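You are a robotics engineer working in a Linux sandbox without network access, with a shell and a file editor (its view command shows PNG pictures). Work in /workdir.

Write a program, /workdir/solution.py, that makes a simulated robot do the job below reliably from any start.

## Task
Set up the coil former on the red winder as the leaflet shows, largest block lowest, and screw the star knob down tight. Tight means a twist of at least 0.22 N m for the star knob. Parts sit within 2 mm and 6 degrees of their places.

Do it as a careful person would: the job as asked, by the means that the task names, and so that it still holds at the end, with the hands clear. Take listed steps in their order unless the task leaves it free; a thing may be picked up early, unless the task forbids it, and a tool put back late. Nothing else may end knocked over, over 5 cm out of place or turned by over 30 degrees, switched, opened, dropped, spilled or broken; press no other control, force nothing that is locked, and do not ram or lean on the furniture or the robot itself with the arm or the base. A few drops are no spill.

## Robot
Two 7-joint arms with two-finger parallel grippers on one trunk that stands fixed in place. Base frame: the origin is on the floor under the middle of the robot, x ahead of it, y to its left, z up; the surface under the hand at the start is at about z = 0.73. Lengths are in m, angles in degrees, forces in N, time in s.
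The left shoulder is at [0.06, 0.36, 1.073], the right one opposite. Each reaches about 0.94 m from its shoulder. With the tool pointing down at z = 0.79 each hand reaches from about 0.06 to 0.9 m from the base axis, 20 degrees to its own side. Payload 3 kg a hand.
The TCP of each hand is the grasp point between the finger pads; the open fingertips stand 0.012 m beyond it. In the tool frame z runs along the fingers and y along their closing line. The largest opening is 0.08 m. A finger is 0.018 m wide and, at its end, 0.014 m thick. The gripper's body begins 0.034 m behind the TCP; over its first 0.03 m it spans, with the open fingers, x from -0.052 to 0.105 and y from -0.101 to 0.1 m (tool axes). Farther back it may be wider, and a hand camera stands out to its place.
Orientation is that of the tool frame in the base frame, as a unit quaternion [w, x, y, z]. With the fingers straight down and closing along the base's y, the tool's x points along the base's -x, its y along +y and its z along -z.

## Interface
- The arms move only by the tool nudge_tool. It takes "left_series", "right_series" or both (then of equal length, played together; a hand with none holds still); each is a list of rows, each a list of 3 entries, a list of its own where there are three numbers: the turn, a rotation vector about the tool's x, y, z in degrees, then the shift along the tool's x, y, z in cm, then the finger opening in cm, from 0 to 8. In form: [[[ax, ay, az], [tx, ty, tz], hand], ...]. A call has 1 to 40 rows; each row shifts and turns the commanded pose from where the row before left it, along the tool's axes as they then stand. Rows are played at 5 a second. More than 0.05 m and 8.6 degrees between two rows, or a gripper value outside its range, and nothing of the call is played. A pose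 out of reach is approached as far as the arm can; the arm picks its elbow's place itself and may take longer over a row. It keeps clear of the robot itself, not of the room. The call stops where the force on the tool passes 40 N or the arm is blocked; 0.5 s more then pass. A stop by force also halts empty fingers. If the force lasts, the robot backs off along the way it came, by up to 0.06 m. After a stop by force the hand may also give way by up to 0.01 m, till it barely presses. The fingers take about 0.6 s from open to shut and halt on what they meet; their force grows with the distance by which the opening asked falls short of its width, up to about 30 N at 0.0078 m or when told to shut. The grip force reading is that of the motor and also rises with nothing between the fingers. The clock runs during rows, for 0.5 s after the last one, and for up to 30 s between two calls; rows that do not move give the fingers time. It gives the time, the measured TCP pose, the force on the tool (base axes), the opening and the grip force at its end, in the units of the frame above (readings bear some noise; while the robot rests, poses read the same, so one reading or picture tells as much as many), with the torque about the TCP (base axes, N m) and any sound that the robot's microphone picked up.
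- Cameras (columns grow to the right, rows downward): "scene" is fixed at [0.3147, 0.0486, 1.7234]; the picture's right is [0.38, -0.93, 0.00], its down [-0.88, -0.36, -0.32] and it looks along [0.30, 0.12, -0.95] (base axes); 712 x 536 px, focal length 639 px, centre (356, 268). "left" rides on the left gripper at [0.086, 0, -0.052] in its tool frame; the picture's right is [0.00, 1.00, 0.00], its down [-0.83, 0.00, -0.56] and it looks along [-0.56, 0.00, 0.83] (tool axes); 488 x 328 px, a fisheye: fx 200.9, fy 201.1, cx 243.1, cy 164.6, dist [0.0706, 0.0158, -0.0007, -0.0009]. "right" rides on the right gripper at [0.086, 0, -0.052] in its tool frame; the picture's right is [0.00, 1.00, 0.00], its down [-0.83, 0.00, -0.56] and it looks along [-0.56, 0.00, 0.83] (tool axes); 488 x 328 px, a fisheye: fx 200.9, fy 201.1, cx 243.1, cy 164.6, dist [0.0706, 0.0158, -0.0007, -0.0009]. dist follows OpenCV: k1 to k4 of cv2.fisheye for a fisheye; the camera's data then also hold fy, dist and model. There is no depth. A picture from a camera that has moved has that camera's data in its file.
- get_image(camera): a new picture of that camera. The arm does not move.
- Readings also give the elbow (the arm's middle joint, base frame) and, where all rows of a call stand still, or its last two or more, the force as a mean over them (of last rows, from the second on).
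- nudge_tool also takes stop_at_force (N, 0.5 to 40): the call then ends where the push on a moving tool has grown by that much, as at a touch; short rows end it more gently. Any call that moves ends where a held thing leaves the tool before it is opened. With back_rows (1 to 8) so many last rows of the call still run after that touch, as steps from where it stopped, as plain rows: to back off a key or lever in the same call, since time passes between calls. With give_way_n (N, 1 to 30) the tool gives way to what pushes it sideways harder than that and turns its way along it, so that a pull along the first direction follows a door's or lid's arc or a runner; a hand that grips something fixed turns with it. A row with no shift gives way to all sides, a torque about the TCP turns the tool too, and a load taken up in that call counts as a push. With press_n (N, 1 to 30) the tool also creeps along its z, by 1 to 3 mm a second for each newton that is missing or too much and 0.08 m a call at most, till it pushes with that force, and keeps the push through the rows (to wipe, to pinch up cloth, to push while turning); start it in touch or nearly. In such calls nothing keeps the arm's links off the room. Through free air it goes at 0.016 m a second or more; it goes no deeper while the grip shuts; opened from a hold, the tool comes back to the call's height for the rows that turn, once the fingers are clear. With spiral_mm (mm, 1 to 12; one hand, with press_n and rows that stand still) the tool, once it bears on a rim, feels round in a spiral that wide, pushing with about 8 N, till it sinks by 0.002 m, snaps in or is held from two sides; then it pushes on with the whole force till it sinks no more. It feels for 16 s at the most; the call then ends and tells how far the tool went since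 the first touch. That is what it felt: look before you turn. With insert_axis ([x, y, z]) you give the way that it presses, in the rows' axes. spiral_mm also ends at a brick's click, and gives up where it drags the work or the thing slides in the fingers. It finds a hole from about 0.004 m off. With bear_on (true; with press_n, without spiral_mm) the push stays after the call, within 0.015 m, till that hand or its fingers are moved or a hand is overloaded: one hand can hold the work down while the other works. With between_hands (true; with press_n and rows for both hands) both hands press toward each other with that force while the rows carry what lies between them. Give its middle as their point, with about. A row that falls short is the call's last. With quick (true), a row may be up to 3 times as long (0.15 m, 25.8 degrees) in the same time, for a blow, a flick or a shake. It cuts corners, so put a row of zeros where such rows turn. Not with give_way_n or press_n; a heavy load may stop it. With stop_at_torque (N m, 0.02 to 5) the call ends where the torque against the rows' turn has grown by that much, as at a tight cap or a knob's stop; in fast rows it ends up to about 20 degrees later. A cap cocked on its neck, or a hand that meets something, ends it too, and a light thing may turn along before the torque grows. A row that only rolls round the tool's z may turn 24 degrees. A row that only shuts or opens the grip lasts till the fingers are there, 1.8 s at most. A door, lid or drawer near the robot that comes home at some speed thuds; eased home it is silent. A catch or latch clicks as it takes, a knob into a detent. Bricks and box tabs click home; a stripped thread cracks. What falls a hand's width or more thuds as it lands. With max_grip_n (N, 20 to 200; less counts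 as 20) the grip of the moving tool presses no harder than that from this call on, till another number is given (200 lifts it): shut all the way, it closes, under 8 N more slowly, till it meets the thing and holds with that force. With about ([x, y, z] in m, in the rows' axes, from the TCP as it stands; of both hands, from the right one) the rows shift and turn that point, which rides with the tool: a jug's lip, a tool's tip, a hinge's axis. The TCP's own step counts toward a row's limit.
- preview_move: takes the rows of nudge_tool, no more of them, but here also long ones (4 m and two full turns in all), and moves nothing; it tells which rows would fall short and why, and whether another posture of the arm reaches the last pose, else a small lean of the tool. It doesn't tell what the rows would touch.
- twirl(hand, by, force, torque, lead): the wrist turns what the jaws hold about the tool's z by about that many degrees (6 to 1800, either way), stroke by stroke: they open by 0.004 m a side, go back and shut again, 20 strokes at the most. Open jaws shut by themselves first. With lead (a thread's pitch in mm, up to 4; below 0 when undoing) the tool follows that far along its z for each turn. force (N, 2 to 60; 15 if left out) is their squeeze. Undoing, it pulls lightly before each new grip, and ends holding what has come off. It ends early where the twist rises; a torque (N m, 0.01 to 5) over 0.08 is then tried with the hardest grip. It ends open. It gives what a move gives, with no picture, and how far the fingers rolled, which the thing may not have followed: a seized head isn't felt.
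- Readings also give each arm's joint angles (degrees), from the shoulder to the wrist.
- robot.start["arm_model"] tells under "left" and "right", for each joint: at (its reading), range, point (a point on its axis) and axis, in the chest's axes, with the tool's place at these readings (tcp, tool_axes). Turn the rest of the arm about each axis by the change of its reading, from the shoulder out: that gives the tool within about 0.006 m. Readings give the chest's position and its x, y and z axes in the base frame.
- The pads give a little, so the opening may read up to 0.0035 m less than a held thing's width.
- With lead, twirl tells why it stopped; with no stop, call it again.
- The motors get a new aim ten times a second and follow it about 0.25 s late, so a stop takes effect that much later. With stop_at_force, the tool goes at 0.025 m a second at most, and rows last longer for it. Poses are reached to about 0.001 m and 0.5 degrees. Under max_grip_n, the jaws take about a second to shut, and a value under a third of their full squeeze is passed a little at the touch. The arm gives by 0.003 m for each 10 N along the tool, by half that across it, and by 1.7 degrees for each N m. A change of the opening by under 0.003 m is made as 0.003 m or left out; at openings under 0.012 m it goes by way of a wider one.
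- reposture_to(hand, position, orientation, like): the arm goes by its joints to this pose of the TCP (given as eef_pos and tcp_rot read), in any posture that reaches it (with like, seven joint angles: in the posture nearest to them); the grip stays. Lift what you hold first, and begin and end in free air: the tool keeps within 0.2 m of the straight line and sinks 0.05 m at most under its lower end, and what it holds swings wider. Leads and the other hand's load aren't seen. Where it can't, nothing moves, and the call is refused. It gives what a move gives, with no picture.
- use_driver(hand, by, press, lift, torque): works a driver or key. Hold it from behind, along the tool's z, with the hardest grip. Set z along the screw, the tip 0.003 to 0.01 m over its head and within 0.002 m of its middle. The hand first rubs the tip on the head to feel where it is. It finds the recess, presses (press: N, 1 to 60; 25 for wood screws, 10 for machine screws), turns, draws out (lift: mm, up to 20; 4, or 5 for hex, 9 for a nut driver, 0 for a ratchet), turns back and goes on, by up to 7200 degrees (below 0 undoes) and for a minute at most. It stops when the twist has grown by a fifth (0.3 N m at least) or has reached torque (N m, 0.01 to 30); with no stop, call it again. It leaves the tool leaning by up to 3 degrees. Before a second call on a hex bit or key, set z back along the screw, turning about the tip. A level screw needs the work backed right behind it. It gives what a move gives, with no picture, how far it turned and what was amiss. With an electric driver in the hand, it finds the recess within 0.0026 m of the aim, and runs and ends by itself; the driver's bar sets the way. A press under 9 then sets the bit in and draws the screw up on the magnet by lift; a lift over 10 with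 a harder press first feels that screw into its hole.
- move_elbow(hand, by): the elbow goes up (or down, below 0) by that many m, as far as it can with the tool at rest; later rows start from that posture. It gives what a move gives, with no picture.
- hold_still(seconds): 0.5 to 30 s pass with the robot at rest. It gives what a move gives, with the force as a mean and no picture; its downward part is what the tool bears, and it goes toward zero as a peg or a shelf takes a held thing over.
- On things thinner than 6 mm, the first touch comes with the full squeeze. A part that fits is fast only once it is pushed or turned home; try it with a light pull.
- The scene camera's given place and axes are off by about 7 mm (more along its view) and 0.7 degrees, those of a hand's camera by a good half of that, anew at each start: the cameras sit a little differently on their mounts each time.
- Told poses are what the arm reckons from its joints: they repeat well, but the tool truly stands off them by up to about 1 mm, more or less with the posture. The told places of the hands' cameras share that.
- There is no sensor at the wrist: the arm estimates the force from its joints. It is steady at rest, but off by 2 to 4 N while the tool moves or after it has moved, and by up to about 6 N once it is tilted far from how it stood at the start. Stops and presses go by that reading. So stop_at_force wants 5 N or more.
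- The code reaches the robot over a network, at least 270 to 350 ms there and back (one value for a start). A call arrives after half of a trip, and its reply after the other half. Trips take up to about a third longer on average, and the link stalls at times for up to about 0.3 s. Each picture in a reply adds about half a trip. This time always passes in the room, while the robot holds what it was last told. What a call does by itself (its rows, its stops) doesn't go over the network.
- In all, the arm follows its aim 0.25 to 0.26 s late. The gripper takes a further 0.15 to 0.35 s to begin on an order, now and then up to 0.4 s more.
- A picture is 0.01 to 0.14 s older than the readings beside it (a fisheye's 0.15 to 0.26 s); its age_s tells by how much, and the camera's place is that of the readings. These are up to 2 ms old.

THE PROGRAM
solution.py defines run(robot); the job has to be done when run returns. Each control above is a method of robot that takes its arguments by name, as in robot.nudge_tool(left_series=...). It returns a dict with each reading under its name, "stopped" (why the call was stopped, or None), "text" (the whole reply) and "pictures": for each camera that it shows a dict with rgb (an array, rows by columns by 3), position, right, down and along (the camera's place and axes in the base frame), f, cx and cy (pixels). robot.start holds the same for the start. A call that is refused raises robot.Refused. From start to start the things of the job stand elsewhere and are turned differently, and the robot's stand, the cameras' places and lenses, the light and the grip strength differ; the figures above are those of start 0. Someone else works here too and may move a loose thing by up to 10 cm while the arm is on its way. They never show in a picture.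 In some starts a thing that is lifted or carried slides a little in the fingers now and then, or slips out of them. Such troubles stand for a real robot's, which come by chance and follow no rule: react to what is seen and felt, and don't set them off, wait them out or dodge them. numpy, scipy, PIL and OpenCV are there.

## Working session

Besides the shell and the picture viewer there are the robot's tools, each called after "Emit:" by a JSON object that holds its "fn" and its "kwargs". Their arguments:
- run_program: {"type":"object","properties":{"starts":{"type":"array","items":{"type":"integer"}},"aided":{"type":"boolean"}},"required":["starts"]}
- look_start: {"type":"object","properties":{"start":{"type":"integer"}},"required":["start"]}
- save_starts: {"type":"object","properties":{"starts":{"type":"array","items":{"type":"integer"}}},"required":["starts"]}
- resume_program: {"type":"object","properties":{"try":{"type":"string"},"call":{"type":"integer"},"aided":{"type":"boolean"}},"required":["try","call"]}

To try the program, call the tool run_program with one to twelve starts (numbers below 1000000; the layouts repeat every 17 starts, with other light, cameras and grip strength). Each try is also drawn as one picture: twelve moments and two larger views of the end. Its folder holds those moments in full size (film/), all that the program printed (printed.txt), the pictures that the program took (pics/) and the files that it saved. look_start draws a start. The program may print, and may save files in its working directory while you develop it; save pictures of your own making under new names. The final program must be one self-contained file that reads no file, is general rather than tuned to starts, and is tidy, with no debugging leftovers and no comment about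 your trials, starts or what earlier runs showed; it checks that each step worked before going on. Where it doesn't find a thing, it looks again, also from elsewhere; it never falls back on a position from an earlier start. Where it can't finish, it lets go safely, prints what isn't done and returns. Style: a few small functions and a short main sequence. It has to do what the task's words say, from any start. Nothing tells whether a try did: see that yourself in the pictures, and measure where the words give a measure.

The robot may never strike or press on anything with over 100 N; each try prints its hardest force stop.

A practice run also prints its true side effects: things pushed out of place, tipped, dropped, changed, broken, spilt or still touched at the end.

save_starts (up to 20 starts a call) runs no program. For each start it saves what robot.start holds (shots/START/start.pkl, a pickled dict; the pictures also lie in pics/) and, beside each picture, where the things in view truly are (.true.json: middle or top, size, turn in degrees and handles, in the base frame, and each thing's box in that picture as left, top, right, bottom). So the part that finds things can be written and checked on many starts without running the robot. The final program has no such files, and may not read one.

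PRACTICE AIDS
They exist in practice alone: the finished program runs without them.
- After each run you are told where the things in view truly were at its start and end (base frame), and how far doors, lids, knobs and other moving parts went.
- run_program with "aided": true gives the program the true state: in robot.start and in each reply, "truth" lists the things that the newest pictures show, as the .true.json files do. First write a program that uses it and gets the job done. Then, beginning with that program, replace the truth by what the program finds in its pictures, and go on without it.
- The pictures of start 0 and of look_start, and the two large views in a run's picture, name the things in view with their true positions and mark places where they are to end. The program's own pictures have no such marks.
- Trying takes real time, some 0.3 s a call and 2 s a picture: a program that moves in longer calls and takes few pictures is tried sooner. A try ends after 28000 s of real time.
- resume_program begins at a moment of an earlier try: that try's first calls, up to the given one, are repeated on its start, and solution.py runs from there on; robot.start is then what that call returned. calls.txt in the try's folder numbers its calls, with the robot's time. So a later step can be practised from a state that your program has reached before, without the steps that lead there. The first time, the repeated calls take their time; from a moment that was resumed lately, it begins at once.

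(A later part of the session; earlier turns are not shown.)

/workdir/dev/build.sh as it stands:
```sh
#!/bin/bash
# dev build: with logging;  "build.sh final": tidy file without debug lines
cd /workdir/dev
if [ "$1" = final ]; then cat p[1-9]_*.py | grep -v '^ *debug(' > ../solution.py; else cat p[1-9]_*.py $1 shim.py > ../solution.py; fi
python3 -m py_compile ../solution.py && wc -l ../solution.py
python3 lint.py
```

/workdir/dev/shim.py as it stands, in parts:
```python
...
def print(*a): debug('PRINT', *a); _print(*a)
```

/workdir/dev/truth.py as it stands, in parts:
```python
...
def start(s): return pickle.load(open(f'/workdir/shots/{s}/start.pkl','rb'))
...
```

View /workdir/runs/030_start126/film.png

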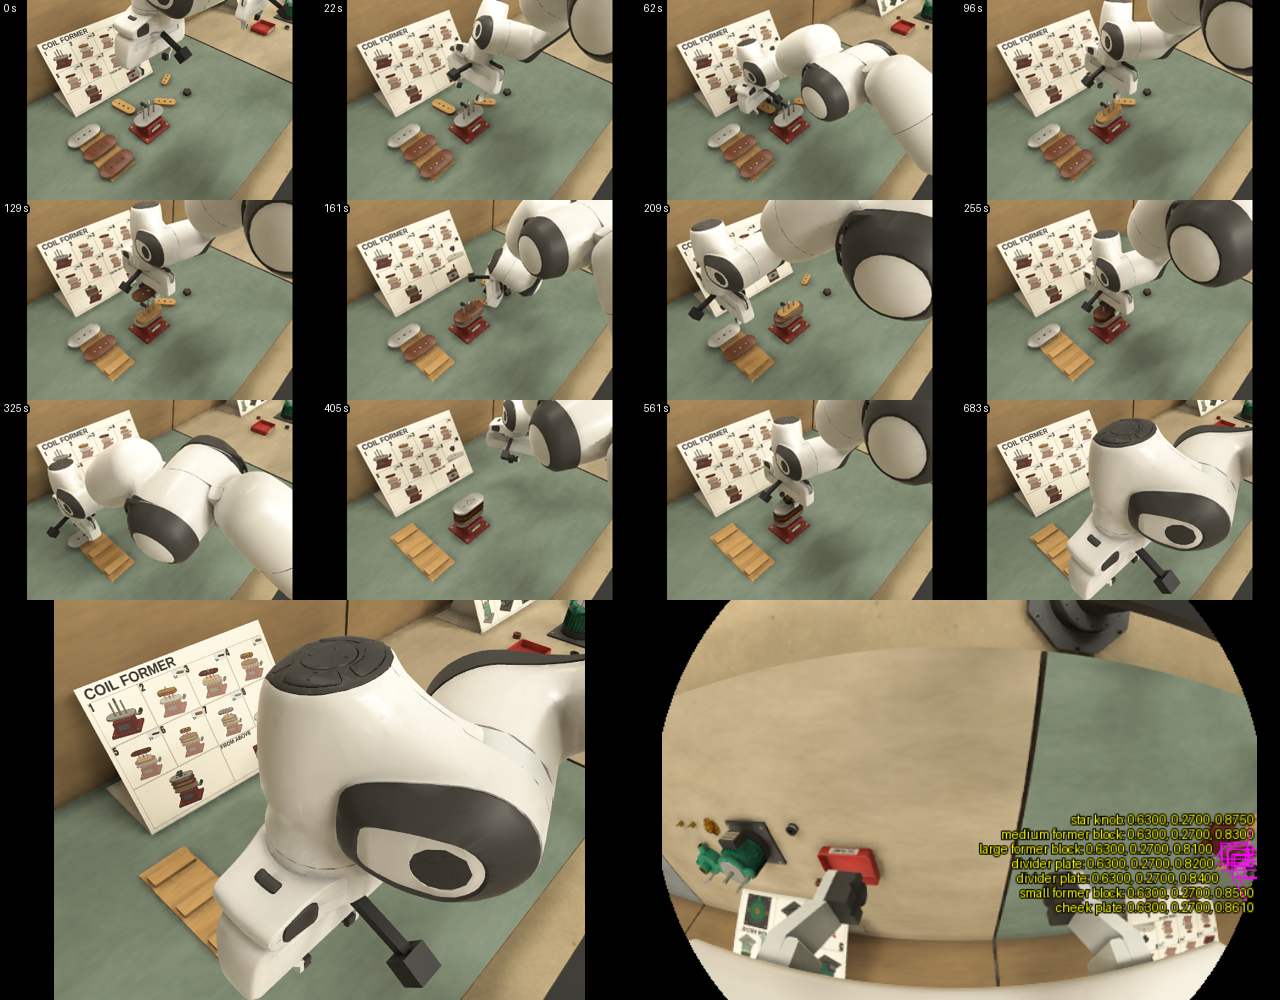

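```bash
cd /workdir/dev; cat shim.py show.py notes.py; cd ../runs; for s in 126 129 130; do echo == $s; tail -n 110 030_start$s/calls.txt | awk '{printf "%s:%s:%s ", $1,$2,substr($4,1,3)}'; echo; done
```

```text
# ---- development logging
import pickle as _pickle, time as _time, traceback as _tb
_run = run
class _Log:
    def __init__(s, r): s.r = r; s.start = r.start; s.Refused = r.Refused; s.f = open('log2.pkl', 'wb'); s.n = 0; s.put(('start', {}, r.start))
    def put(s, x): _pickle.dump(x, s.f); s.f.flush()
    def __getattr__(s, name):
        def call(**kw):
            s.n += 1; _N[0] = s.n
            try: out = getattr(s.r, name)(**kw)
            except s.Refused as e:
                s.put((name, kw, str(e))); print('REFUSED', name, e); raise
            s.put((name, kw, out))
            if out.get('stopped') or out.get('sound'): debug(f'   t={out.get("time")} {name}:', (out.get('stopped') or '')[:110], out.get('sound') or '')
            return out
        return call
def run(robot):
    t = _time.time(); log = _Log(robot)
    try: _run(log)
    except Unfinished as e: print("UNFINISHED", e)
    except Exception: print(_tb.format_exc())
    print('calls', log.n, 'real', round(_time.time() - t), 'cpu', round(_time.process_time()))

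def debug(*a):
    def f(x):
        if isinstance(x, np.ndarray) and x.shape == (4, 4): return f"({x[0,3]*1000:.1f} {x[1,3]*1000:.1f} {x[2,3]*1000:.1f} y{yaw_of(x):.1f} t{tilt_of(x):.1f})"
        if isinstance(x, np.ndarray): return '[' + ' '.join(f'{v:.3g}' for v in x.round(3)) + ']'
        return f'{x:.3g}' if isinstance(x, (float, np.floating)) else str(x)
    with open('debug.txt', 'a') as o: o.write(f'{_N[0]} ' + ' '.join(map(f, a)) + '\n')
_N = [0]
_print = print
def print(*a): debug('PRINT', *a); _print(*a)
import sys
from off import *
L=log(sys.argv[1])
for i in range(int(sys.argv[2]),min(int(sys.argv[3])+1,len(L))):
    n,kw,r=L[i];h='right' if 'right_series' in kw else 'left'
    if n=='get_image' or isinstance(r,str): print(i,n,r if isinstance(r,str) else '');continue
    rows=kw.get(h+'_series',[]);t=tp(r,h)
    print(i,n[:5],h[0],len(rows),np.sum([x[1] for x in rows],0) if rows else '',{k:v for k,v in kw.items() if 'series' not in k and k!='insert_axis'} or '',r['time'],sp(t@DOWN),'F',r[h+'_contact_force'],'M',r[h+'_moment'],r[h+'_width'],(r['stopped'] or '')[:int(sys.argv[4]) if len(sys.argv)>4 else 60])
"""notes.py glob: unusual lines in the replies"""
from off import *
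import re,collections
C=collections.Counter()
for d in sorted(glob.glob(f'/workdir/runs/{sys.argv[1]}/log2.pkl')):
    run=d.split('/')[-2]
    for i,(n,kw,r) in enumerate(log(run)):
        if isinstance(r,dict):
            for l in r.get('text','').split('\n'):
                if l.startswith(('left_','right_','chest','time')): continue
                C[re.sub(r'-?[\d.]+','#',l)[:90]]+=1
                if 'leant' in l or 'touch' in l and 'first touch' not in l or 'struck' in l: print(run,i,l,r.get('left_joint angles'),r.get('left_eef_pos'))
for k,v in C.most_common(): print(v,k)
== 126
86:229.9:nud 87:230.3:get 88:233.4:nud 89:254.9:nud 90:257.5:nud 91:259.4:nud 92:260.7:nud 93:262.2:nud 94:262.6:get 95:266.0:nud 96:266.5:get 97:270.2:nud 98:270.5:get 99:272.5:nud 100:274.8:nud 101:275.2:get 102:280.6:nud 103:282.9:nud 104:285.6:nud 105:288.5:nud 106:288.9:get 107:293.0:nud 108:293.4:get 109:295.9:nud 110:308.7:nud 111:310.6:nud 112:312.2:nud 113:313.9:nud 114:314.3:get 115:317.8:nud 116:318.2:get 117:322.4:nud 118:322.7:get 119:325.4:nud 120:325.9:get 121:331.2:nud 122:333.3:nud 123:336.0:nud 124:338.8:nud 125:339.2:get 126:343.0:nud 127:343.3:get 128:346.2:nud 129:358.9:nud 130:361.1:nud 131:362.7:nud 132:364.2:nud 133:364.6:get 134:368.1:nud 135:368.4:get 136:374.3:nud 137:374.7:get 138:378.8:nud 139:379.1:get 140:383.2:nud 141:383.7:get 142:388.9:nud 143:389.2:get 144:392.0:nud 145:392.4:get 146:397.5:nud 147:399.7:nud 148:402.5:nud 149:405.4:nud 150:405.8:get 151:409.8:nud 152:410.2:get 153:412.9:nud 154:430.8:nud 155:495.6:twi 156:561.2:twi 157:608.3:twi 158:610.2:nud 159:611.8:nud 160:613.6:nud 161:614.2:get 162:617.7:nud 163:618.0:get 164:623.7:nud 165:626.4:nud 166:628.5:nud 167:630.0:nud 168:632.1:nud 169:633.5:nud 170:635.5:nud 171:637.1:nud 172:640.0:nud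 173:641.2:nud 174:643.5:nud 175:645.0:nud 176:647.4:nud 177:648.7:nud 178:650.1:nud 179:651.6:nud 180:654.1:nud 181:655.4:nud 182:657.5:nud 183:659.0:nud 184:661.1:nud 185:662.5:nud 186:664.5:nud 187:666.0:nud 188:668.0:nud 189:669.3:nud 190:670.8:nud 191:672.5:nud 192:672.9:get 193:676.4:nud 194:676.8:get 195:683.0:nud 
== 129
116:302.4:nud 117:305.0:nud 118:307.9:nud 119:308.2:get 120:311.8:nud 121:312.1:get 122:314.9:nud 123:335.0:nud 124:337.4:nud 125:339.3:nud 126:340.5:nud 127:342.0:nud 128:342.3:get 129:345.8:nud 130:346.2:get 131:351.5:nud 132:351.8:get 133:353.6:nud 134:355.9:nud 135:356.2:get 136:361.3:nud 137:363.4:nud 138:366.0:nud 139:368.9:nud 140:369.2:get 141:373.6:nud 142:374.0:get 143:376.5:nud 144:389.4:nud 145:391.4:nud 146:393.1:nud 147:394.4:nud 148:394.8:get 149:398.2:nud 150:398.6:get 151:403.9:nud 152:404.3:get 153:407.1:nud 154:409.3:nud 155:409.6:get 156:414.9:nud 157:417.0:nud 158:419.6:nud 159:422.5:nud 160:422.9:get 161:426.8:nud 162:427.2:get 163:430.2:nud 164:448.4:nud 165:450.4:nud 166:452.1:nud 167:453.4:nud 168:453.8:get 169:457.2:nud 170:457.6:get 171:461.2:nud 172:461.7:get 173:463.3:nud 174:465.8:nud 175:466.1:get 176:471.2:nud 177:473.2:nud 178:475.9:nud 179:478.8:nud 180:479.1:get 181:483.2:nud 182:483.5:get 183:486.2:nud 184:490.9:nud 185:556.8:twi 186:626.1:twi 187:675.6:twi 188:677.7:nud 189:679.1:nud 190:680.8:nud 191:681.2:get 192:684.7:nud 193:685.0:get 194:690.6:nud 195:693.3:nud 196:695.3:nud 197:696.7:nud 198:698.8:nud 199:700.0:nud 200:702.1:nud 201:703.5:nud 202:706.0:nud 203:707.3:nud 204:709.5:nud 205:711.0:nud 206:714.3:nud 207:715.5:nud 208:717.7:nud 209:719.1:nud 210:722.5:nud 211:723.7:nud 212:725.9:nud 213:727.4:nud 214:729.9:nud 215:731.2:nud 216:732.5:nud 217:734.0:nud 218:736.4:nud 219:737.7:nud 220:739.1:nud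 221:740.8:nud 222:741.1:get 223:744.6:nud 224:745.0:get 225:750.4:nud 
== 130
169:445.1:nud 170:445.5:get 171:447.2:nud 172:449.6:nud 173:450.1:get 174:455.4:nud 175:457.6:nud 176:460.3:nud 177:463.2:nud 178:463.6:get 179:469.9:nud 180:472.3:nud 181:477.2:nud 182:479.9:nud 183:482.7:nud 184:484.0:nud 185:487.1:nud 186:487.5:get 187:490.3:nud 188:490.7:get 189:495.8:nud 190:497.9:nud 191:500.7:nud 192:503.7:nud 193:504.0:get 194:508.0:nud 195:508.5:get 196:511.2:nud 197:518.0:nud 198:581.9:twi 199:645.9:twi 200:713.4:twi 201:715.5:nud 202:717.0:nud 203:718.5:nud 204:718.9:get 205:722.5:nud 206:722.8:get 207:727.8:nud 208:730.5:nud 209:732.6:nud 210:734.1:nud 211:736.2:nud 212:737.5:nud 213:739.6:nud 214:741.2:nud 215:743.3:nud 216:744.7:nud 217:746.8:nud 218:748.2:nud 219:750.3:nud 220:751.6:nud 221:753.6:nud 222:755.1:nud 223:757.0:nud 224:758.3:nud 225:760.4:nud 226:762.0:nud 227:763.9:nud 228:765.2:nud 229:767.4:nud 230:768.9:nud 231:771.4:nud 232:772.7:nud 233:774.2:nud 234:776.5:nud 235:776.9:get 236:780.5:nud 237:780.8:get 238:786.3:nud 239:789.0:nud 240:805.2:twi 241:807.2:nud 242:808.7:nud 243:811.1:nud 244:811.5:get 245:815.0:nud 246:815.4:get 247:820.7:nud 248:823.4:nud 249:825.8:nud 250:827.3:nud 251:829.4:nud 252:830.6:nud 253:832.7:nud 254:834.1:nud 255:836.1:nud 256:837.4:nud 257:839.6:nud 258:841.1:nud 259:843.2:nud 260:844.5:nud 261:846.8:nud 262:848.3:nud 263:851.3:nud 264:852.6:nud 265:854.9:nud 266:856.4:nud 267:859.0:nud 268:860.3:nud 269:862.4:nud 270:863.8:nud 271:865.7:nud 272:867.1:nud 273:868.6:nud 274:871.0:nud 275:871.4:get 276:874.9:nud 277:875.2:get 278:880.9:nud 
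```

```bash
cd /workdir/runs; grep -h -i 'nudge_tool:\|twirl:' 02[2-8]*/debug.txt | sed -E 's/^[0-9]+ +t=[0-9.]+ //; s/-?[0-9.]+/#/g' | sort | uniq -c | sort -rn | head -30; grep -i -E '40 N|passed' 02[2-8]*/debug.txt | head -30
```

```text
    128 nudge_tool: stopped in row # (left hand): it sank and bears again, or is held from two sides; the commanded pose is now th 
     51 twirl: the twist at the wrist rose to the torque asked for 
     30 nudge_tool: stopped in row # (left hand): the force on the tool changed by as much as was asked; the commanded pose now l 
     19 nudge_tool: stopped in row # (left hand): the held thing left the tool; the commanded pose is now the measured one 
     18 nudge_tool: stopped in row # (left hand): the force on the tool changed by as much as was asked; the commanded pose now li 
      5 nudge_tool: stopped in row # (left hand): the force on the tool passed its limit at # N (the readings are from after the  
      2 nudge_tool: stopped in row # (right hand): the force on the tool changed by as much as was asked; the commanded pose now  
      2 nudge_tool: stopped in row # (left hand): the force on the tool passed its limit at # N (the readings are from after the 
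      1 nudge_tool: stopped in row # (left hand): the arm was blocked; the commanded pose is now the measured one 
022_start25/debug.txt:241    t=598.1 nudge_tool: stopped in row 1 (left hand): the force on the tool passed its limit at 40 N (the readings are from after the  
023_start29/debug.txt:208    t=563.6 nudge_tool: stopped in row 3 (left hand): the force on the tool passed its limit at 42 N (the readings are from after the  
023_start29/debug.txt:208 PRINT Trying again: stopped in row 3 (left hand): the force on the tool passed its limit at 42 N (the readings are from after the stop); the commanded pose is now the measured one.
025_start56/debug.txt:149    t=386.1 nudge_tool: stopped in row 13 (left hand): the force on the tool passed its limit at 40 N (the readings are from after the 
025_start57/debug.txt:28    t=78.5 nudge_tool: stopped in row 3 (left hand): the force on the tool passed its limit at 70 N (the readings are from after the  
025_start57/debug.txt:29    t=81.6 nudge_tool: stopped in row 3 (left hand): the force on the tool passed its limit at 71 N (the readings are from after the  
025_start57/debug.txt:30    t=84.5 nudge_tool: stopped in row 3 (left hand): the force on the tool passed its limit at 45 N (the readings are from after the  
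027_start22/debug.txt:135    t=344.0 nudge_tool: stopped in row 13 (left hand): the force on the tool passed its limit at 40 N (the readings are from after the 
```

```bash
cd /workdir; cp solution.py dev/final_030.py; cat > solution.py <<'E'
def run(robot):
    print(robot.start["stopped"]); print(robot.start["text"][:900])
E
```

```text
(no output)
```

Emit:
{"fn": "resume_program", "kwargs": {"try": "030_start126", "call": 163}}

```text
start 126: the program ran to its end; ended at 618 s after 0 calls; force stops 0; side effects: none; picture: runs/031_start126/film.png
truly, at the start (base frame, m): large former block middle [0.779, 0.272, 0.738], turned -171.0 degrees; divider plate middle [0.59, 0.46, 0.746], turned -90.0 degrees; medium former block middle [0.677, 0.135, 0.738], turned 39.0 degrees; divider plate middle [0.68, 0.46, 0.746], turned -90.0 degrees; small former block middle [0.774, 0.022, 0.738], turned -65.0 degrees; cheek plate middle [0.764, 0.469, 0.747], turned -90.0 degrees; star knob middle [0.646, 0.025, 0.741], turned -68.0 degrees
truly, at the end (base frame, m): large former block middle [0.63, 0.27, 0.81], turned 90.0 degrees; divider plate middle [0.63, 0.27, 0.82], turned -90.0 degrees; medium former block middle [0.63, 0.27, 0.83], turned 90.0 degrees; divider plate middle [0.63, 0.27, 0.84], turned -90.0 degrees; small former block middle [0.63, 0.27, 0.85], turned -90.0 degrees; cheek plate middle [0.63, 0.27, 0.861], turned -89.0 degrees; star knob middle [0.63, 0.27, 0.875], turned -141.0 degrees; leaflet middle [0.964, 0.225, 0.863], turned -92.0 degrees
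None
taken
```

```bash
cd /workdir/dev; cat mkresume.py resume.py rp.py rt.py; cat off.py | head -60; python3 show.py 022_start25 232 246 40; python3 show.py 025_start56 146 151 40;  python3 show.py 027_start22 132 137 40
```

```text
"""mkresume.py run k [code]: dev override that restores the bench with k parts stacked"""
from replay import *
F=Fake(sys.argv[1]);k=int(sys.argv[2]);b=Bench(F);V=load(sys.argv[1],b.left.mount);it=iter(V);b.look_at=lambda *a,**k:next(it);b.survey()
open('resume.py','w').write(f'''

def _restore(self):
    N = {{s.name: s for s in [WINDER, LEAFLET, KNOB, *STACK]}}
    self.left.mount[:] = {b.left.mount.tolist()}; self.left.calibrated = True; self.table = {float(b.table)}
    self.places = {{N[n]: np.array(p) for n, p in { {s.name:p.tolist() for s,p in b.places.items()} }.items()}}
    for s in STACK[:{k}]: self.loose.remove(s); self.places[s] = self.seat(s)
    self.overviews = [self.look_at(self.left, LOOKOUTS[1], 55, 15, 0.27)]
Bench.survey = _restore
_stack = stack
def stack(bench, shape):
    if shape in bench.loose: _stack(bench, shape)
''')


def _restore(self):
    N = {s.name: s for s in [WINDER, LEAFLET, KNOB, *STACK]}
    self.left.mount[:] = [[0.999994455433286, 0.002776935965729674, 0.0018378599859539444, 0.0028821780568521528], [-0.0027928823704819125, 0.9999579778704603, 0.00873168375998835, 0.0017728024047433907], [-0.0018135354284890496, -0.008736768273339402, 0.9999601891922437, -0.003056580255181221], [0.0, 0.0, 0.0, 1.0]]; self.left.calibrated = True; self.table = 0.7288654626798462
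    self.places = {N[n]: np.array(p) for n, p in {'winder': [[-0.0014591877887165656, 0.999998787870001, -0.0005431662050447331, 0.7298695068128711], [-0.9999989339358232, -0.001459158329895462, 5.462770434055115e-05, 0.270901817663697], [5.3835072632063235e-05, 0.000543245338073799, 0.9999998509931328, 0.7288654626798462], [0.0, 0.0, 0.0, 1.0]], 'leaflet': [[-0.30048937965852157, 0.4977276827195085, -0.8136174079793927, 0.9793641992611575], [-0.9533809216794182, -0.13190912787031087, 0.2714126013327261, 0.13284032671219673], [0.02776600241554692, 0.857243918519789, 0.5141613689015322, 0.8716135942794088], [0.0, 0.0, 0.0, 1.0]], 'large block': [[-0.8383528887450808, 0.5451275425403858, -0.0006295209753296773, 0.5861839754171854], [-0.5451274993811238, -0.8383531148945058, -0.0002533084336979728, 0.34319330676518445], [-0.0006658462745255924, 0.00013080733795524588, 0.9999997697690632, 0.7374386151487643], [0.0, 0.0, 0.0, 1.0]], 'first divider': [[-0.005107789898431777, 0.9999857475571274, -0.0015540801029423862, 0.6900892997079174], [-0.9999833412280406, -0.0051035870993593685, 0.0026964170900294934, 0.46148475454108384], [0.0026884472763342095, 0.001567826945850756, 0.9999951570732281, 0.7451907553763358], [0.0, 0.0, 0.0, 1.0]], 'medium block': [[-0.9649296634200567, 0.2625081816419525, -0.0004463441405856027, 0.6486295886158656], [-0.2625083364158278, -0.9649296673275847, 0.0003322999718726778, -0.01363027316277494], [-0.00034345924171291374, 0.0004378151578276763, 0.9999998451768065, 0.7372507584857155], [0.0, 0.0, 0.0, 1.0]], 'second divider': [[0.06924854638229562, 0.9975951360044824, -0.0029297515487818563, 0.7801268917362688], [-0.9975993998850331, 0.06924905759546748, 7.328820893066192e-05, 0.45339659905836455], [0.0002759944944977134, 0.002917643284941615, 0.9999957055831293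, 0.74517035278307], [0.0, 0.0, 0.0, 1.0]], 'small block': [[-0.7873415369342702, 0.6165170723217239, 6.126851979872969e-05, 0.6731409703170218], [-0.6165169975950503, -0.7873414836429468, 0.00042404163513844217, 0.11078064444606628], [0.00030966815471700806, 0.0002960925088606164, 0.999999908217426, 0.7371078061465444], [0.0, 0.0, 0.0, 1.0]], 'cheek plate': [[0.021228474195721044, 0.9997736390391446, 0.0014221693808058765, 0.8789086248054865], [-0.9997732065092445, 0.0212260043543103, 0.0017298223533968944, 0.46908538650680126], [0.001699243815677318, -0.0014585683312398254, 0.9999974925712953, 0.7460170845499702], [0.0, 0.0, 0.0, 1.0]]}.items()}
    for s in STACK[:6]: self.loose.remove(s); self.places[s] = self.seat(s)
    self.overviews = [self.look_at(self.left, LOOKOUTS[1], 55, 15, 0.27)]
Bench.survey = _restore
_stack = stack
def stack(bench, shape):
    if shape in bench.loose: _stack(bench, shape)
"""bench of a run after its survey, and its views by call"""
from replay import *
def restore(run,k=0):
    F=Fake(run);b=Bench(F);V=load(run,b.left.mount);it=iter(V);b.look_at=lambda *a,**k:next(it);b.survey();del b.look_at
    for s in STACK[:k]: b.fix(s,b.seat(s))
    return b,{v.call:v for v in V}
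def after(V,c,n=3): return [v for k,v in V.items() if k>c][:n]
def sheet(vs,items=(),f='m1.png'): cv2.imwrite(f,np.vstack([np.hstack([draw(v,items,1) for v in vs]),np.hstack([labels(v) for v in vs])]))


def run(robot):
    b = Bench(robot); h = b.left
    h.move(at_height(h.tool, 1.05))
    for like in ([0, 0, 0, 120, 0, 60, -45],):
        r = robot.reposture_to(hand="left", position=h.parked[:3, 3].tolist(), orientation=[0, 0, 1, 0], like=like)
        print(r["text"])
import sys,pickle,time,glob,os
sys.path.insert(0,'/workdir/dev')
for f in sorted(glob.glob('/workdir/dev/p[0-9]_*.py')): exec(compile(open(f).read(),f,'exec'))
from truth import start,things,winder
from mont import mont
np.set_printoptions(precision=2,suppress=True,linewidth=170)
def tp(s,h):
    w,x,y,z=s[h+'_tcp_rot'];return frame(s[h+'_eef_pos'],Rotation.from_quat([x,y,z,w]).as_rotvec(degrees=True))
def log(run):
    f=open(glob.glob(f'/workdir/runs/{run}/log2.pkl')[-1],'rb');out=[]
    while True:
        try: out.append(pickle.load(f))
        except EOFError: return out
def load(run,mount=None):
    mount=np.eye(4) if mount is None else mount
    if os.path.exists(f'/workdir/runs/{run}/log.pkl'):
        return [View(r['pictures']['left'],mount,tp(s,'left'),s['left_width']) for s,r in pickle.load(open(f'/workdir/runs/{run}/log.pkl','rb')) if 'left' in r['pictures']]
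    out=[]
    for i,(n,kw,r) in enumerate(log(run)):
        if n=='get_image':
            h=kw['camera']
            if h!='scene': out.append(View(r['pictures'][h],mount if h=='left' else np.eye(4),tp(s,h),s[h+'_width']));out[-1].call=i
        elif isinstance(r,dict): s=r
    return out
def true_scene(s):
    """true poses of layout s"""
    T={}
    for n,kw,r in log(f'01[12]_start{s%17+17}'):
        for t in r.get('truth',[]): T.setdefault((t['name'],t['name'][0]=='d' and t['centre'][0]>winder(s)[0]),t)
    out={WINDER:frame(winder(s),(0,0,-90))}
    for (n,far),t in T.items():
        p=frame(t['centre'],(0,0,t['yaw']))
        if n=='leaflet': out[LEAFLET]=p@spin(x=60)
        else: out[{'la':STACK[0],'di':STACK[3 if far else 1],'me':STACK[2],'sm':STACK[4],'ch':STACK[5],'st':KNOB}[n[:2]]]=p
    return out
COL={'mat':(0,90,0),'pale':(255,255,255),'black':(120,0,120),'red':(0,0,255),'brown':(30,70,140),'wood':(0,220,255)}
def labels(v):
    im=np.zeros(v.rgb.shape,np.uint8)
    for k,c in COL.items(): im[v.masks[k]]=c
    im[v.masks['pale']&v.masks['black']]=(150,150,150)
    return im
def raw(v): return v.rgb[...,::-1].clip(0,255).astype(np.uint8)
def draw(v,items,k=2,solids=()):
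    im=cv2.resize(raw(v),None,fx=k,fy=k,interpolation=cv2.INTER_CUBIC)
    for sh,p in items:
        if p is None: continue
        l,f,a,w,vg=find_edges(v,sh,p,solids,.0005)
        for u,g,n,ww in zip(v.pixels(placed(p,l)),f,a,w):
            cv2.circle(im,tuple(((u+.5)*k).astype(int)),1 if k>2 else 0,(0,255,0) if abs((u-g)@n)<1.2 and ww>0 else (255,0,255),-1)
    return im
def sp(p): return 'None' if p is None else f"{(p[:3,3]*1000).round(1)} yaw {yaw_of(p):.1f} tilt {tilt_of(p):.1f}"
232 get_image 
233 nudge l 15 [ 0.04 -0.02 -0.  ]  578.4 [643.3 460.2 944.5] yaw -25.2 tilt 0.2 F [-2.0, 1.4, -0.5] M [-0.14, 0.02, -0.08] 0.08 
234 get_image 
235 nudge l 15 [ 0.02 -0.02  0.03]  582.8 [643.7 459.8 944.6] yaw 84.5 tilt 0.2 F [-1.5, -0.6, -0.4] M [0.06, 0.18, 0.06] 0.08 
236 get_image 
237 nudge l 20 [ 0.11 -0.99  2.  ]  591.9 [644.2 446.7 923.7] yaw -65.0 tilt 5.4 F [-1.6, -0.4, 2.3] M [-0.02, 0.07, -0.01] 0.08 
238 get_image 
239 nudge l 7 [-1.28 -0.68 14.8 ]  595.5 [643.5 447.4 774.7] yaw -64.8 tilt 5.9 F [-0.9, 1.1, -1.0] M [0.03, 0.16, -0.04] 0.08 
240 get_image 
241 nudge l 2 [-0.36 -0.13  2.95] {'stop_at_force': 8} 598.1 [644.  447.1 754.9] yaw -64.8 tilt 6.0 F [-1.0, -0.3, 0.3] M [-0.01, 0.14, -0.03] 0.08 stopped in row 1 (left hand): the force 
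242 nudge l 9 [  1.56   0.81 -16.84]  600.7 [644.6 446.8 923.5] yaw -64.8 tilt 6.0 F [-0.8, 0.0, -0.5] M [-0.03, 0.14, -0.05] 0.08 
243 nudge l 10 [ 26.18 -12.02 -11.87]  603.6 [ 350.3  499.6 1050.4] yaw 0.2 tilt 0.2 F [-2.6, -1.9, -0.3] M [0.15, -0.19, -0.13] 0.08 
146 nudge l 7 [-0.09 -0.1  15.28]  380.9 [449.8 453.9 772.3] yaw -85.9 tilt 0.4 F [-1.1, -1.8, 0.0] M [0.15, -0.38, 0.2] 0.0799 
147 nudge l 2 [-0.05  0.19 -0.06]  382.1 [451.6 453.7 773.3] yaw -85.9 tilt 0.4 F [0.2, -0.8, -0.3] M [0.04, -0.11, 0.2] 0.0799 
148 get_image 
149 nudge l 13 [-0.02  0.02  3.05] {'stop_at_force': 8} 386.1 [452.5 454.  743. ] yaw -85.8 tilt 0.3 F [-1.0, -1.6, 0.3] M [-0.04, -0.28, 0.17] 0.0799 stopped in row 13 (left hand): the force
150 nudge l 4 [0. 0. 0.]  388.1 [452.4 453.9 742.9] yaw -85.8 tilt 0.3 F [-0.6, -1.3, 0.3] M [-0.04, -0.29, 0.16] 0.0572 
151 nudge l 5 [-0.01  0.02 -4.  ] {'stop_at_force': 15} 390.7 [452.5 454.5 783.3] yaw -85.8 tilt 0.3 F [-1.6, -1.5, -1.2] M [0.19, -0.2, 0.2] 0.0572 
132 get_image 
133 nudge l 7 [-0.21 -0.09 15.18]  340.0 [452.  455.8 771.4] yaw -77.2 tilt 0.0 F [-2.0, 0.4, 0.3] M [-0.02, -0.29, 0.19] 0.0798 
134 get_image 
135 nudge l 13 [-0.05  0.1   3.04] {'stop_at_force': 8} 344.0 [453.6 455.7 741.9] yaw -77.2 tilt 0.0 F [-1.6, 0.6, 0.4] M [-0.07, -0.11, 0.19] 0.0798 stopped in row 13 (left hand): the force
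136 nudge l 4 [0. 0. 0.]  346.1 [453.6 455.6 742. ] yaw -77.2 tilt 0.2 F [-1.7, 0.6, 0.7] M [-0.14, -0.16, 0.16] 0.0571 
137 nudge l 5 [ 0.01  0.   -4.  ] {'stop_at_force': 15} 348.7 [452.8 455.8 782. ] yaw -77.2 tilt 0.0 F [-1.8, -0.2, -1.5] M [0.01, -0.24, 0.15] 0.0571 
```

Emit:
{"fn": "resume_program", "kwargs": {"try": "030_start126", "call": 172}}

```text
start 126: the program ran to its end; ended at 640 s after 0 calls; force stops 0; side effects: none; picture: runs/032_start126/film.png
truly, at the start (base frame, m): large former block middle [0.779, 0.272, 0.738], turned -171.0 degrees; divider plate middle [0.59, 0.46, 0.746], turned -90.0 degrees; medium former block middle [0.677, 0.135, 0.738], turned 39.0 degrees; divider plate middle [0.68, 0.46, 0.746], turned -90.0 degrees; small former block middle [0.774, 0.022, 0.738], turned -65.0 degrees; cheek plate middle [0.764, 0.469, 0.747], turned -90.0 degrees; star knob middle [0.646, 0.025, 0.741], turned -68.0 degrees
truly, at the end (base frame, m): large former block middle [0.63, 0.27, 0.81], turned 90.0 degrees; divider plate middle [0.63, 0.27, 0.82], turned -90.0 degrees; medium former block middle [0.63, 0.27, 0.83], turned 90.0 degrees; divider plate middle [0.63, 0.27, 0.84], turned -90.0 degrees; small former block middle [0.63, 0.27, 0.85], turned -90.0 degrees; cheek plate middle [0.63, 0.27, 0.861], turned -89.0 degrees; star knob middle [0.63, 0.27, 0.875], turned -143.0 degrees; leaflet middle [0.964, 0.225, 0.863], turned -92.0 degrees
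None
time: 640.0
left_eef_pos: [0.6301, 0.2701, 0.8854]
left_tcp_rot: [0.001, 0.586, 0.811, 0.0]
left_contact_force: [-0.5, 0.2, -0.4]
left_mean force: [-0.31, 0.16, -0.35]
left_moment: [0.0, -0.27, -0.08]
left_width: 0.0521
left_gripper_force: 0.0
left_joint angles: [-6.2, 20.7, 15.2, 121.5, -8.5, 38.6, -56.9]
left_elbow: [0.2471, 0.358, 1.3401]
right_eef_pos: [0.3494, -0.4999, 1.0494]
right_tcp_rot: [0.0, 0.0, 1.0, 0.0]
right_contact_force: [-2.6, 0.4, 0.9]
right_mean force: [-2.63, 0.38, 0.83]
right_moment: [-0.11, -0.16, 0.27]
right_width: 0.0799
right_gripper_force: 0.1
right_joint angles: [-2.5, -43.7, -22.3, 158.6, -17.0, 63.9, -11.4]
right_elbow: [-0.104, -0.3841, 1.354]
left joints allow a turn about the tool's z of: [180.0, -220.0]
chest position: [0.0001, 0.0, 1.073]
chest axes: [[1.0, 0.0, 0.0], [0.0, 1.0, 0.0], [0.0, 0.0, 1.0]]
```

```bash
cd /workdir/dev; ./build.sh
```

```text
1255 ../solution.py
unused [] long []
```

Emit:
{"fn": "run_program", "kwargs": {"starts": [126,129,130,131,132,133,134,135,143,146]}}

```text
start 126: the program ran to its end; ended at 664 s after 191 calls; force stops 0; side effects: none; picture: runs/033_start126/film.png
truly, at the start (base frame, m): large former block middle [0.779, 0.272, 0.738], turned -171.0 degrees; divider plate middle [0.59, 0.46, 0.746], turned -90.0 degrees; medium former block middle [0.677, 0.135, 0.738], turned 39.0 degrees; divider plate middle [0.68, 0.46, 0.746], turned -90.0 degrees; small former block middle [0.774, 0.022, 0.738], turned -65.0 degrees; cheek plate middle [0.764, 0.469, 0.747], turned -90.0 degrees; star knob middle [0.646, 0.025, 0.741], turned -68.0 degrees
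truly, at the end (base frame, m): large former block middle [0.63, 0.27, 0.81], turned 90.0 degrees; divider plate middle [0.63, 0.27, 0.82], turned -90.0 degrees; medium former block middle [0.63, 0.27, 0.83], turned 90.0 degrees; divider plate middle [0.63, 0.27, 0.84], turned -90.0 degrees; small former block middle [0.63, 0.27, 0.85], turned -90.0 degrees; cheek plate middle [0.63, 0.27, 0.861], turned -91.0 degrees; star knob middle [0.63, 0.27, 0.875], turned -145.0 degrees
The star knob takes a twist of 0.49 N m.
calls 191 real 683 cpu 46

start 129: the program ran to its end; ended at 1050 s after 311 calls; force stops 0; side effects: none; picture: runs/033_start129/film.png
truly, at the start (base frame, m): large former block middle [0.607, -0.149, 0.738], turned 144.0 degrees; divider plate middle [0.695, 0.414, 0.746], turned -96.0 degrees; medium former block middle [0.771, -0.015, 0.738], turned 68.0 degrees; divider plate middle [0.777, 0.416, 0.746], turned -92.0 degrees; small former block middle [0.726, 0.085, 0.738], turned -142.0 degrees; cheek plate middle [0.865, 0.405, 0.747], turned -92.0 degrees; star knob middle [0.665, -0.043, 0.741], turned -73.0 degrees
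truly, at the end (base frame, m): large former block middle [0.73, 0.22, 0.81], turned 90.0 degrees; divider plate middle [0.73, 0.22, 0.84], turned -90.0 degrees; medium former block middle [0.73, 0.22, 0.83], turned 90.0 degrees; divider plate middle [0.73, 0.22, 0.82], turned -90.0 degrees; small former block middle [0.73, 0.22, 0.85], turned -90.0 degrees; cheek plate middle [0.73, 0.22, 0.861], turned -90.0 degrees; star knob middle [0.73, 0.22, 0.875], turned 74.0 degrees
Trying again: stopped in row 4 (left hand): the held thing left the tool; the commanded pose is now the measured one.
Trying again: stopped in row 4 (left hand): the held thing left the tool; the commanded pose is now the measured one.
The star knob takes a twist of 0.71 N m.
calls 311 real 971 cpu 131

start 130: the program ran to its end; ended at 812 s after 250 calls; force stops 0; side effects: none; picture: runs/033_start130/film.png
truly, at the start (base frame, m): large former block middle [0.662, -0.031, 0.738], turned -7.0 degrees; divider plate middle [0.64, 0.31, 0.746], turned -90.0 degrees; medium former block middle [0.544, 0.234, 0.738], turned -62.0 degrees; divider plate middle [0.733, 0.314, 0.746], turned -91.0 degrees; small former block middle [0.762, -0.159, 0.738], turned -1.0 degrees; cheek plate middle [0.821, 0.309, 0.747], turned -85.0 degrees; star knob middle [0.799, 0.101, 0.741], turned -92.0 degrees
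truly, at the end (base frame, m): large former block middle [0.68, 0.12, 0.81], turned -90.0 degrees; divider plate middle [0.68, 0.12, 0.84], turned -90.0 degrees; medium former block middle [0.68, 0.12, 0.83], turned -90.0 degrees; divider plate middle [0.68, 0.12, 0.82], turned -90.0 degrees; small former block middle [0.68, 0.12, 0.85], turned -90.0 degrees; cheek plate middle [0.68, 0.12, 0.861], turned -90.0 degrees; star knob middle [0.68, 0.12, 0.875], turned -136.0 degrees
The star knob takes a twist of 0.49 N m.
calls 250 real 778 cpu 59

start 131: the program ran to its end; ended at 703 s after 204 calls; force stops 0; side effects: none; picture: runs/033_start131/film.png
truly, at the start (base frame, m): large former block middle [0.806, 0.086, 0.738], turned -165.0 degrees; divider plate middle [0.643, 0.37, 0.746], turned -89.0 degrees; medium former block middle [0.586, 0.05, 0.738], turned -51.0 degrees; divider plate middle [0.722, 0.362, 0.746], turned -86.0 degrees; small former block middle [0.538, -0.143, 0.738], turned 37.0 degrees; cheek plate middle [0.813, 0.36, 0.747], turned -87.0 degrees; star knob middle [0.581, 0.154, 0.741], turned -149.0 degrees
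truly, at the end (base frame, m): large former block middle [0.68, 0.17, 0.81], turned 90.0 degrees; divider plate middle [0.68, 0.17, 0.84], turned -90.0 degrees; medium former block middle [0.68, 0.17, 0.83], turned -90.0 degrees; divider plate middle [0.68, 0.17, 0.82], turned -90.0 degrees; small former block middle [0.68, 0.171, 0.85], turned 89.0 degrees; cheek plate middle [0.68, 0.171, 0.861], turned -91.0 degrees; star knob middle [0.68, 0.17, 0.875], turned 78.0 degrees
The star knob takes a twist of 0.44 N m.
calls 204 real 740 cpu 64

start 132: the program ran to its end; ended at 816 s after 233 calls; force stops 0; side effects: none; picture: runs/033_start132/film.png
truly, at the start (base frame, m): large former block middle [0.495, -0.282, 0.738], turned -56.0 degrees; divider plate middle [0.638, 0.26, 0.746], turned -92.0 degrees; medium former block middle [0.683, -0.034, 0.738], turned -152.0 degrees; divider plate middle [0.723, 0.261, 0.746], turned -91.0 degrees; small former block middle [0.634, -0.176, 0.738], turned -6.0 degrees; cheek plate middle [0.821, 0.255, 0.747], turned -86.0 degrees; star knob middle [0.589, -0.039, 0.741], turned 61.0 degrees
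truly, at the end (base frame, m): large former block middle [0.68, 0.07, 0.81], turned -90.0 degrees; divider plate middle [0.68, 0.07, 0.82], turned -90.0 degrees; medium former block middle [0.68, 0.07, 0.83], turned -90.0 degrees; divider plate middle [0.68, 0.07, 0.84], turned -90.0 degrees; small former block middle [0.68, 0.07, 0.85], turned -90.0 degrees; cheek plate middle [0.68, 0.07, 0.861], turned -91.0 degrees; star knob middle [0.68, 0.07, 0.875], turned -77.0 degrees
The star knob takes a twist of 0.66 N m.
calls 233 real 831 cpu 101

start 133: the program ran to its end; ended at 676 s after 190 calls; force stops 0; side effects: none; picture: runs/033_start133/film.png
truly, at the start (base frame, m): large former block middle [0.773, 0.211, 0.738], turned 22.0 degrees; divider plate middle [0.59, 0.368, 0.746], turned -89.0 degrees; medium former block middle [0.713, -0.027, 0.738], turned 133.0 degrees; divider plate middle [0.688, 0.367, 0.746], turned -86.0 degrees; small former block middle [0.442, -0.09, 0.738], turned 116.0 degrees; cheek plate middle [0.772, 0.362, 0.747], turned -89.0 degrees; star knob middle [0.62, 0.009, 0.741], turned -129.0 degrees
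truly, at the end (base frame, m): large former block middle [0.63, 0.17, 0.81], turned 90.0 degrees; divider plate middle [0.63, 0.17, 0.82], turned -90.0 degrees; medium former block middle [0.63, 0.17, 0.83], turned 90.0 degrees; divider plate middle [0.63, 0.17, 0.84], turned -90.0 degrees; small former block middle [0.63, 0.171, 0.85], turned 90.0 degrees; cheek plate middle [0.63, 0.17, 0.861], turned -90.0 degrees; star knob middle [0.63, 0.17, 0.875], turned 139.0 degrees
The star knob takes a twist of 0.60 N m.
calls 190 real 761 cpu 46

start 134: the program ran to its end; ended at 715 s after 216 calls; force stops 0; side effects: none; picture: runs/033_start134/film.png
truly, at the start (base frame, m): large former block middle [0.599, 0.049, 0.738], turned -83.0 degrees; divider plate middle [0.594, 0.365, 0.746], turned -89.0 degrees; medium former block middle [0.451, 0.19, 0.738], turned -11.0 degrees; divider plate middle [0.691, 0.364, 0.746], turned -92.0 degrees; small former block middle [0.812, -0.099, 0.738], turned 178.0 degrees; cheek plate middle [0.775, 0.367, 0.747], turned -93.0 degrees; star knob middle [0.701, -0.021, 0.741], turned 0.0 degrees
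truly, at the end (base frame, m): large former block middle [0.63, 0.17, 0.81], turned -90.0 degrees; divider plate middle [0.63, 0.17, 0.82], turned -90.0 degrees; medium former block middle [0.63, 0.17, 0.83], turned -90.0 degrees; divider plate middle [0.63, 0.17, 0.84], turned -90.0 degrees; small former block middle [0.63, 0.171, 0.85], turned 90.0 degrees; cheek plate middle [0.63, 0.171, 0.861], turned -90.0 degrees; star knob middle [0.63, 0.17, 0.875], turned -72.0 degrees
The star knob takes a twist of 0.50 N m.
calls 216 real 720 cpu 57

start 135: the program ran to its end; ended at 655 s after 191 calls; force stops 0; side effects: none; picture: runs/033_start135/film.png
truly, at the start (base frame, m): large former block middle [0.759, 0.099, 0.738], turned 6.0 degrees; divider plate middle [0.59, 0.31, 0.746], turned -90.0 degrees; medium former block middle [0.599, -0.264, 0.738], turned -90.0 degrees; divider plate middle [0.689, 0.301, 0.746], turned -87.0 degrees; small former block middle [0.511, -0.074, 0.738], turned 125.0 degrees; cheek plate middle [0.77, 0.31, 0.747], turned -90.0 degrees; star knob middle [0.705, -0.078, 0.741], turned -173.0 degrees
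truly, at the end (base frame, m): large former block middle [0.63, 0.12, 0.81], turned 90.0 degrees; divider plate middle [0.63, 0.12, 0.84], turned -90.0 degrees; medium former block middle [0.63, 0.12, 0.83], turned -90.0 degrees; divider plate middle [0.63, 0.12, 0.82], turned -90.0 degrees; small former block middle [0.63, 0.12, 0.85], turned 90.0 degrees; cheek plate middle [0.63, 0.12, 0.861], turned -90.0 degrees; star knob middle [0.63, 0.12, 0.875], turned 155.0 degrees
The star knob takes a twist of 0.52 N m.
calls 191 real 716 cpu 47

start 143: the program ran to its end; ended at 683 s after 196 calls; force stops 0; side effects: none; picture: runs/033_start143/film.png
truly, at the start (base frame, m): large former block middle [0.779, 0.272, 0.738], turned -171.0 degrees; divider plate middle [0.59, 0.46, 0.746], turned -90.0 degrees; medium former block middle [0.677, 0.135, 0.738], turned 39.0 degrees; divider plate middle [0.68, 0.46, 0.746], turned -90.0 degrees; small former block middle [0.774, 0.022, 0.738], turned -65.0 degrees; cheek plate middle [0.764, 0.469, 0.747], turned -90.0 degrees; star knob middle [0.646, 0.025, 0.741], turned -68.0 degrees
truly, at the end (base frame, m): large former block middle [0.63, 0.27, 0.81], turned 89.0 degrees; divider plate middle [0.63, 0.27, 0.84], turned -90.0 degrees; medium former block middle [0.63, 0.27, 0.83], turned 89.0 degrees; divider plate middle [0.63, 0.27, 0.82], turned -91.0 degrees; small former block middle [0.63, 0.27, 0.85], turned -90.0 degrees; cheek plate middle [0.63, 0.27, 0.861], turned -90.0 degrees; star knob middle [0.63, 0.27, 0.875], turned -138.0 degrees
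The star knob takes a twist of 0.64 N m.
calls 196 real 747 cpu 47

start 146: the program ran to its end; ended at 734 s after 219 calls; force stops 0; side effects: none; picture: runs/033_start146/film.png
truly, at the start (base frame, m): large former block middle [0.607, -0.15, 0.738], turned 144.0 degrees; divider plate middle [0.695, 0.414, 0.746], turned -96.0 degrees; medium former block middle [0.771, -0.015, 0.738], turned 68.0 degrees; divider plate middle [0.778, 0.416, 0.746], turned -92.0 degrees; small former block middle [0.726, 0.085, 0.738], turned -142.0 degrees; cheek plate middle [0.865, 0.405, 0.747], turned -92.0 degrees; star knob middle [0.665, -0.043, 0.741], turned -73.0 degrees
truly, at the end (base frame, m): large former block middle [0.73, 0.22, 0.81], turned 90.0 degrees; divider plate middle [0.73, 0.22, 0.82], turned -90.0 degrees; medium former block middle [0.73, 0.22, 0.83], turned 90.0 degrees; divider plate middle [0.73, 0.22, 0.84], turned -90.0 degrees; small former block middle [0.73, 0.22, 0.85], turned -91.0 degrees; cheek plate middle [0.73, 0.22, 0.861], turned -91.0 degrees; star knob middle [0.73, 0.22, 0.875], turned -147.0 degrees
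The star knob takes a twist of 0.57 N m.
calls 219 real 735 cpu 57
```

```bash
cd /workdir; cat > solution.py <<'E'
def run(robot):
    print(robot.start["stopped"]); print(robot.start["text"][:520])
E
cd dev; python3 show.py 033_start126 160 188 40
```

```text
160 nudge l 11 [ 0.07 -0.08  0.02]  604.9 [628.6 270.3 924.8] yaw -67.4 tilt 0.3 F [-1.2, 0.4, 0.0] M [-0.03, -0.27, 0.12] 0.0552 
161 nudge l 2 [-0.05 -0.02  4.04] {'stop_at_force': 8} 607.5 [628.2 268.9 884.6] yaw -67.3 tilt 0.3 F [0.2, -0.3, -0.9] M [0.06, 0.0, 0.16] 0.0552 
162 nudge l 4 [0. 0. 0.]  609.6 [630.1 270.  884.5] yaw -67.3 tilt 0.2 F [7.3, 0.2, -1.2] M [0.14, -0.3, 0.28] 0.035 
163 nudge l 3 [0. 0. 0.]  611.1 [629.9 270.2 884.5] yaw -69.2 tilt 0.2 F [3.2, 0.0, -1.0] M [0.01, -0.24, 0.75] 0.035 
164 nudge l 4 [0. 0. 0.]  613.5 [629.9 270.3 884.5] yaw -69.4 tilt 0.4 F [-1.6, -0.2, -1.0] M [-0.04, -0.21, 0.16] 0.0521 
165 nudge l 2 [0. 0. 0.]  614.8 [628.1 269.1 884.3] yaw -68.4 tilt 0.4 F [-0.9, 0.0, -0.4] M [0.07, -0.13, 0.03] 0.0521 
166 nudge l 4 [0. 0. 0.]  616.9 [630.1 270.1 884.3] yaw -68.4 tilt 0.3 F [7.1, 1.4, -0.3] M [-0.07, 0.26, -0.06] 0.035 
167 nudge l 3 [0. 0. 0.]  618.4 [630.  270.3 884.4] yaw -70.4 tilt 0.3 F [9.7, -0.7, 0.3] M [-0.05, 0.19, 0.55] 0.035 
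168 nudge l 4 [0. 0. 0.]  620.9 [630.  270.4 884.4] yaw -70.6 tilt 0.2 F [0.8, 0.1, 0.3] M [-0.05, 0.04, 0.04] 0.0521 
169 nudge l 2 [0. 0. 0.]  622.1 [628.3 268.8 884.3] yaw -69.2 tilt 0.2 F [0.7, 0.7, 1.5] M [-0.06, 0.03, 0.07] 0.0521 
170 nudge l 4 [0. 0. 0.]  624.2 [630.2 269.5 884.4] yaw -69.2 tilt 0.5 F [7.4, -0.6, 0.8] M [0.09, -0.02, 0.02] 0.035 
171 nudge l 3 [0. 0. 0.]  625.7 [630.  269.9 884.4] yaw -71.2 tilt 0.4 F [7.5, 0.5, 0.5] M [-0.09, 0.11, 0.55] 0.035 
172 nudge l 4 [0. 0. 0.]  627.8 [627.7 269.1 884.3] yaw -72.4 tilt 0.3 F [0.8, 1.1, 0.2] M [-0.09, -0.06, 0.09] 0.0521 
173 nudge l 2 [0. 0. 0.]  629.1 [627.7 269.1 884.3] yaw -70.6 tilt 0.4 F [1.1, 0.0, 0.2] M [0.01, -0.03, 0.1] 0.0521 
174 nudge l 4 [0. 0. 0.]  631.4 [630.  269.9 884.1] yaw -70.2 tilt 0.3 F [6.9, 2.2, 0.1] M [-0.2, 0.13, 0.14] 0.035 
175 nudge l 3 [0. 0. 0.]  632.8 [629.9 270.2 884.2] yaw -72.2 tilt 0.3 F [1.4, 2.3, 0.7] M [-0.04, -0.13, 0.6] 0.035 
176 nudge l 4 [0. 0. 0.]  635.3 [628.5 269.1 884.8] yaw -73.4 tilt 0.3 F [0.5, 0.8, -0.2] M [-0.1, -0.1, 0.09] 0.0521 
177 nudge l 2 [0. 0. 0.]  636.6 [628.4 269.1 884.7] yaw -71.4 tilt 0.3 F [-0.1, 1.0, 0.5] M [-0.1, -0.13, 0.08] 0.0521 
178 nudge l 4 [0. 0. 0.]  638.8 [630.  270.1 884.7] yaw -71.4 tilt 0.3 F [5.2, 2.7, 0.3] M [0.03, -0.04, 0.0] 0.035 
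179 nudge l 3 [0. 0. 0.]  640.3 [629.9 270.4 884.7] yaw -73.2 tilt 0.2 F [6.7, 1.8, -0.5] M [-0.17, 0.17, 0.56] 0.035 
180 nudge l 4 [0. 0. 0.]  642.5 [628.1 269.4 884.2] yaw -74.5 tilt 0.1 F [0.1, 1.5, 0.0] M [-0.11, -0.09, 0.02] 0.0521 
181 nudge l 2 [0. 0. 0.]  643.7 [628.1 269.5 884.6] yaw -72.5 tilt 0.2 F [0.1, 0.1, 0.2] M [0.02, -0.13, 0.03] 0.0521 
182 nudge l 4 [0. 0. 0.]  645.8 [630.  270.3 884.6] yaw -72.5 tilt 0.3 F [6.7, 0.3, 0.3] M [0.13, -0.04, 0.07] 0.035 
183 nudge l 3 [0. 0. 0.]  647.3 [630.  270.5 884.6] yaw -74.0 tilt 0.3 F [3.8, 1.8, 0.6] M [-0.12, -0.63, 0.55] 0.035 
184 nudge l 4 [0. 0. 0.]  649.4 [628.4 269.  884.5] yaw -75.2 tilt 0.2 F [-0.5, 0.0, -0.2] M [0.04, -0.17, 0.1] 0.0521 
185 nudge l 2 [0. 0. 0.]  650.7 [628.4 269.1 884.4] yaw -73.4 tilt 0.2 F [-0.9, 0.0, -0.3] M [0.05, -0.26, 0.06] 0.0521 
186 nudge l 3 [ 0.01  0.01 -4.04]  652.2 [628.2 269.6 925. ] yaw -73.4 tilt 0.4 F [-0.1, -0.1, -0.1] M [0.08, -0.13, -0.03] 0.0521 
187 nudge l 5 [0.01 0.13 0.02]  654.1 [629.3 269.7 924.4] yaw -89.0 tilt 9.7 F [0.5, 1.6, -0.3] M [-0.22, 0.01, 0.0] 0.0521 
188 get_image 
```

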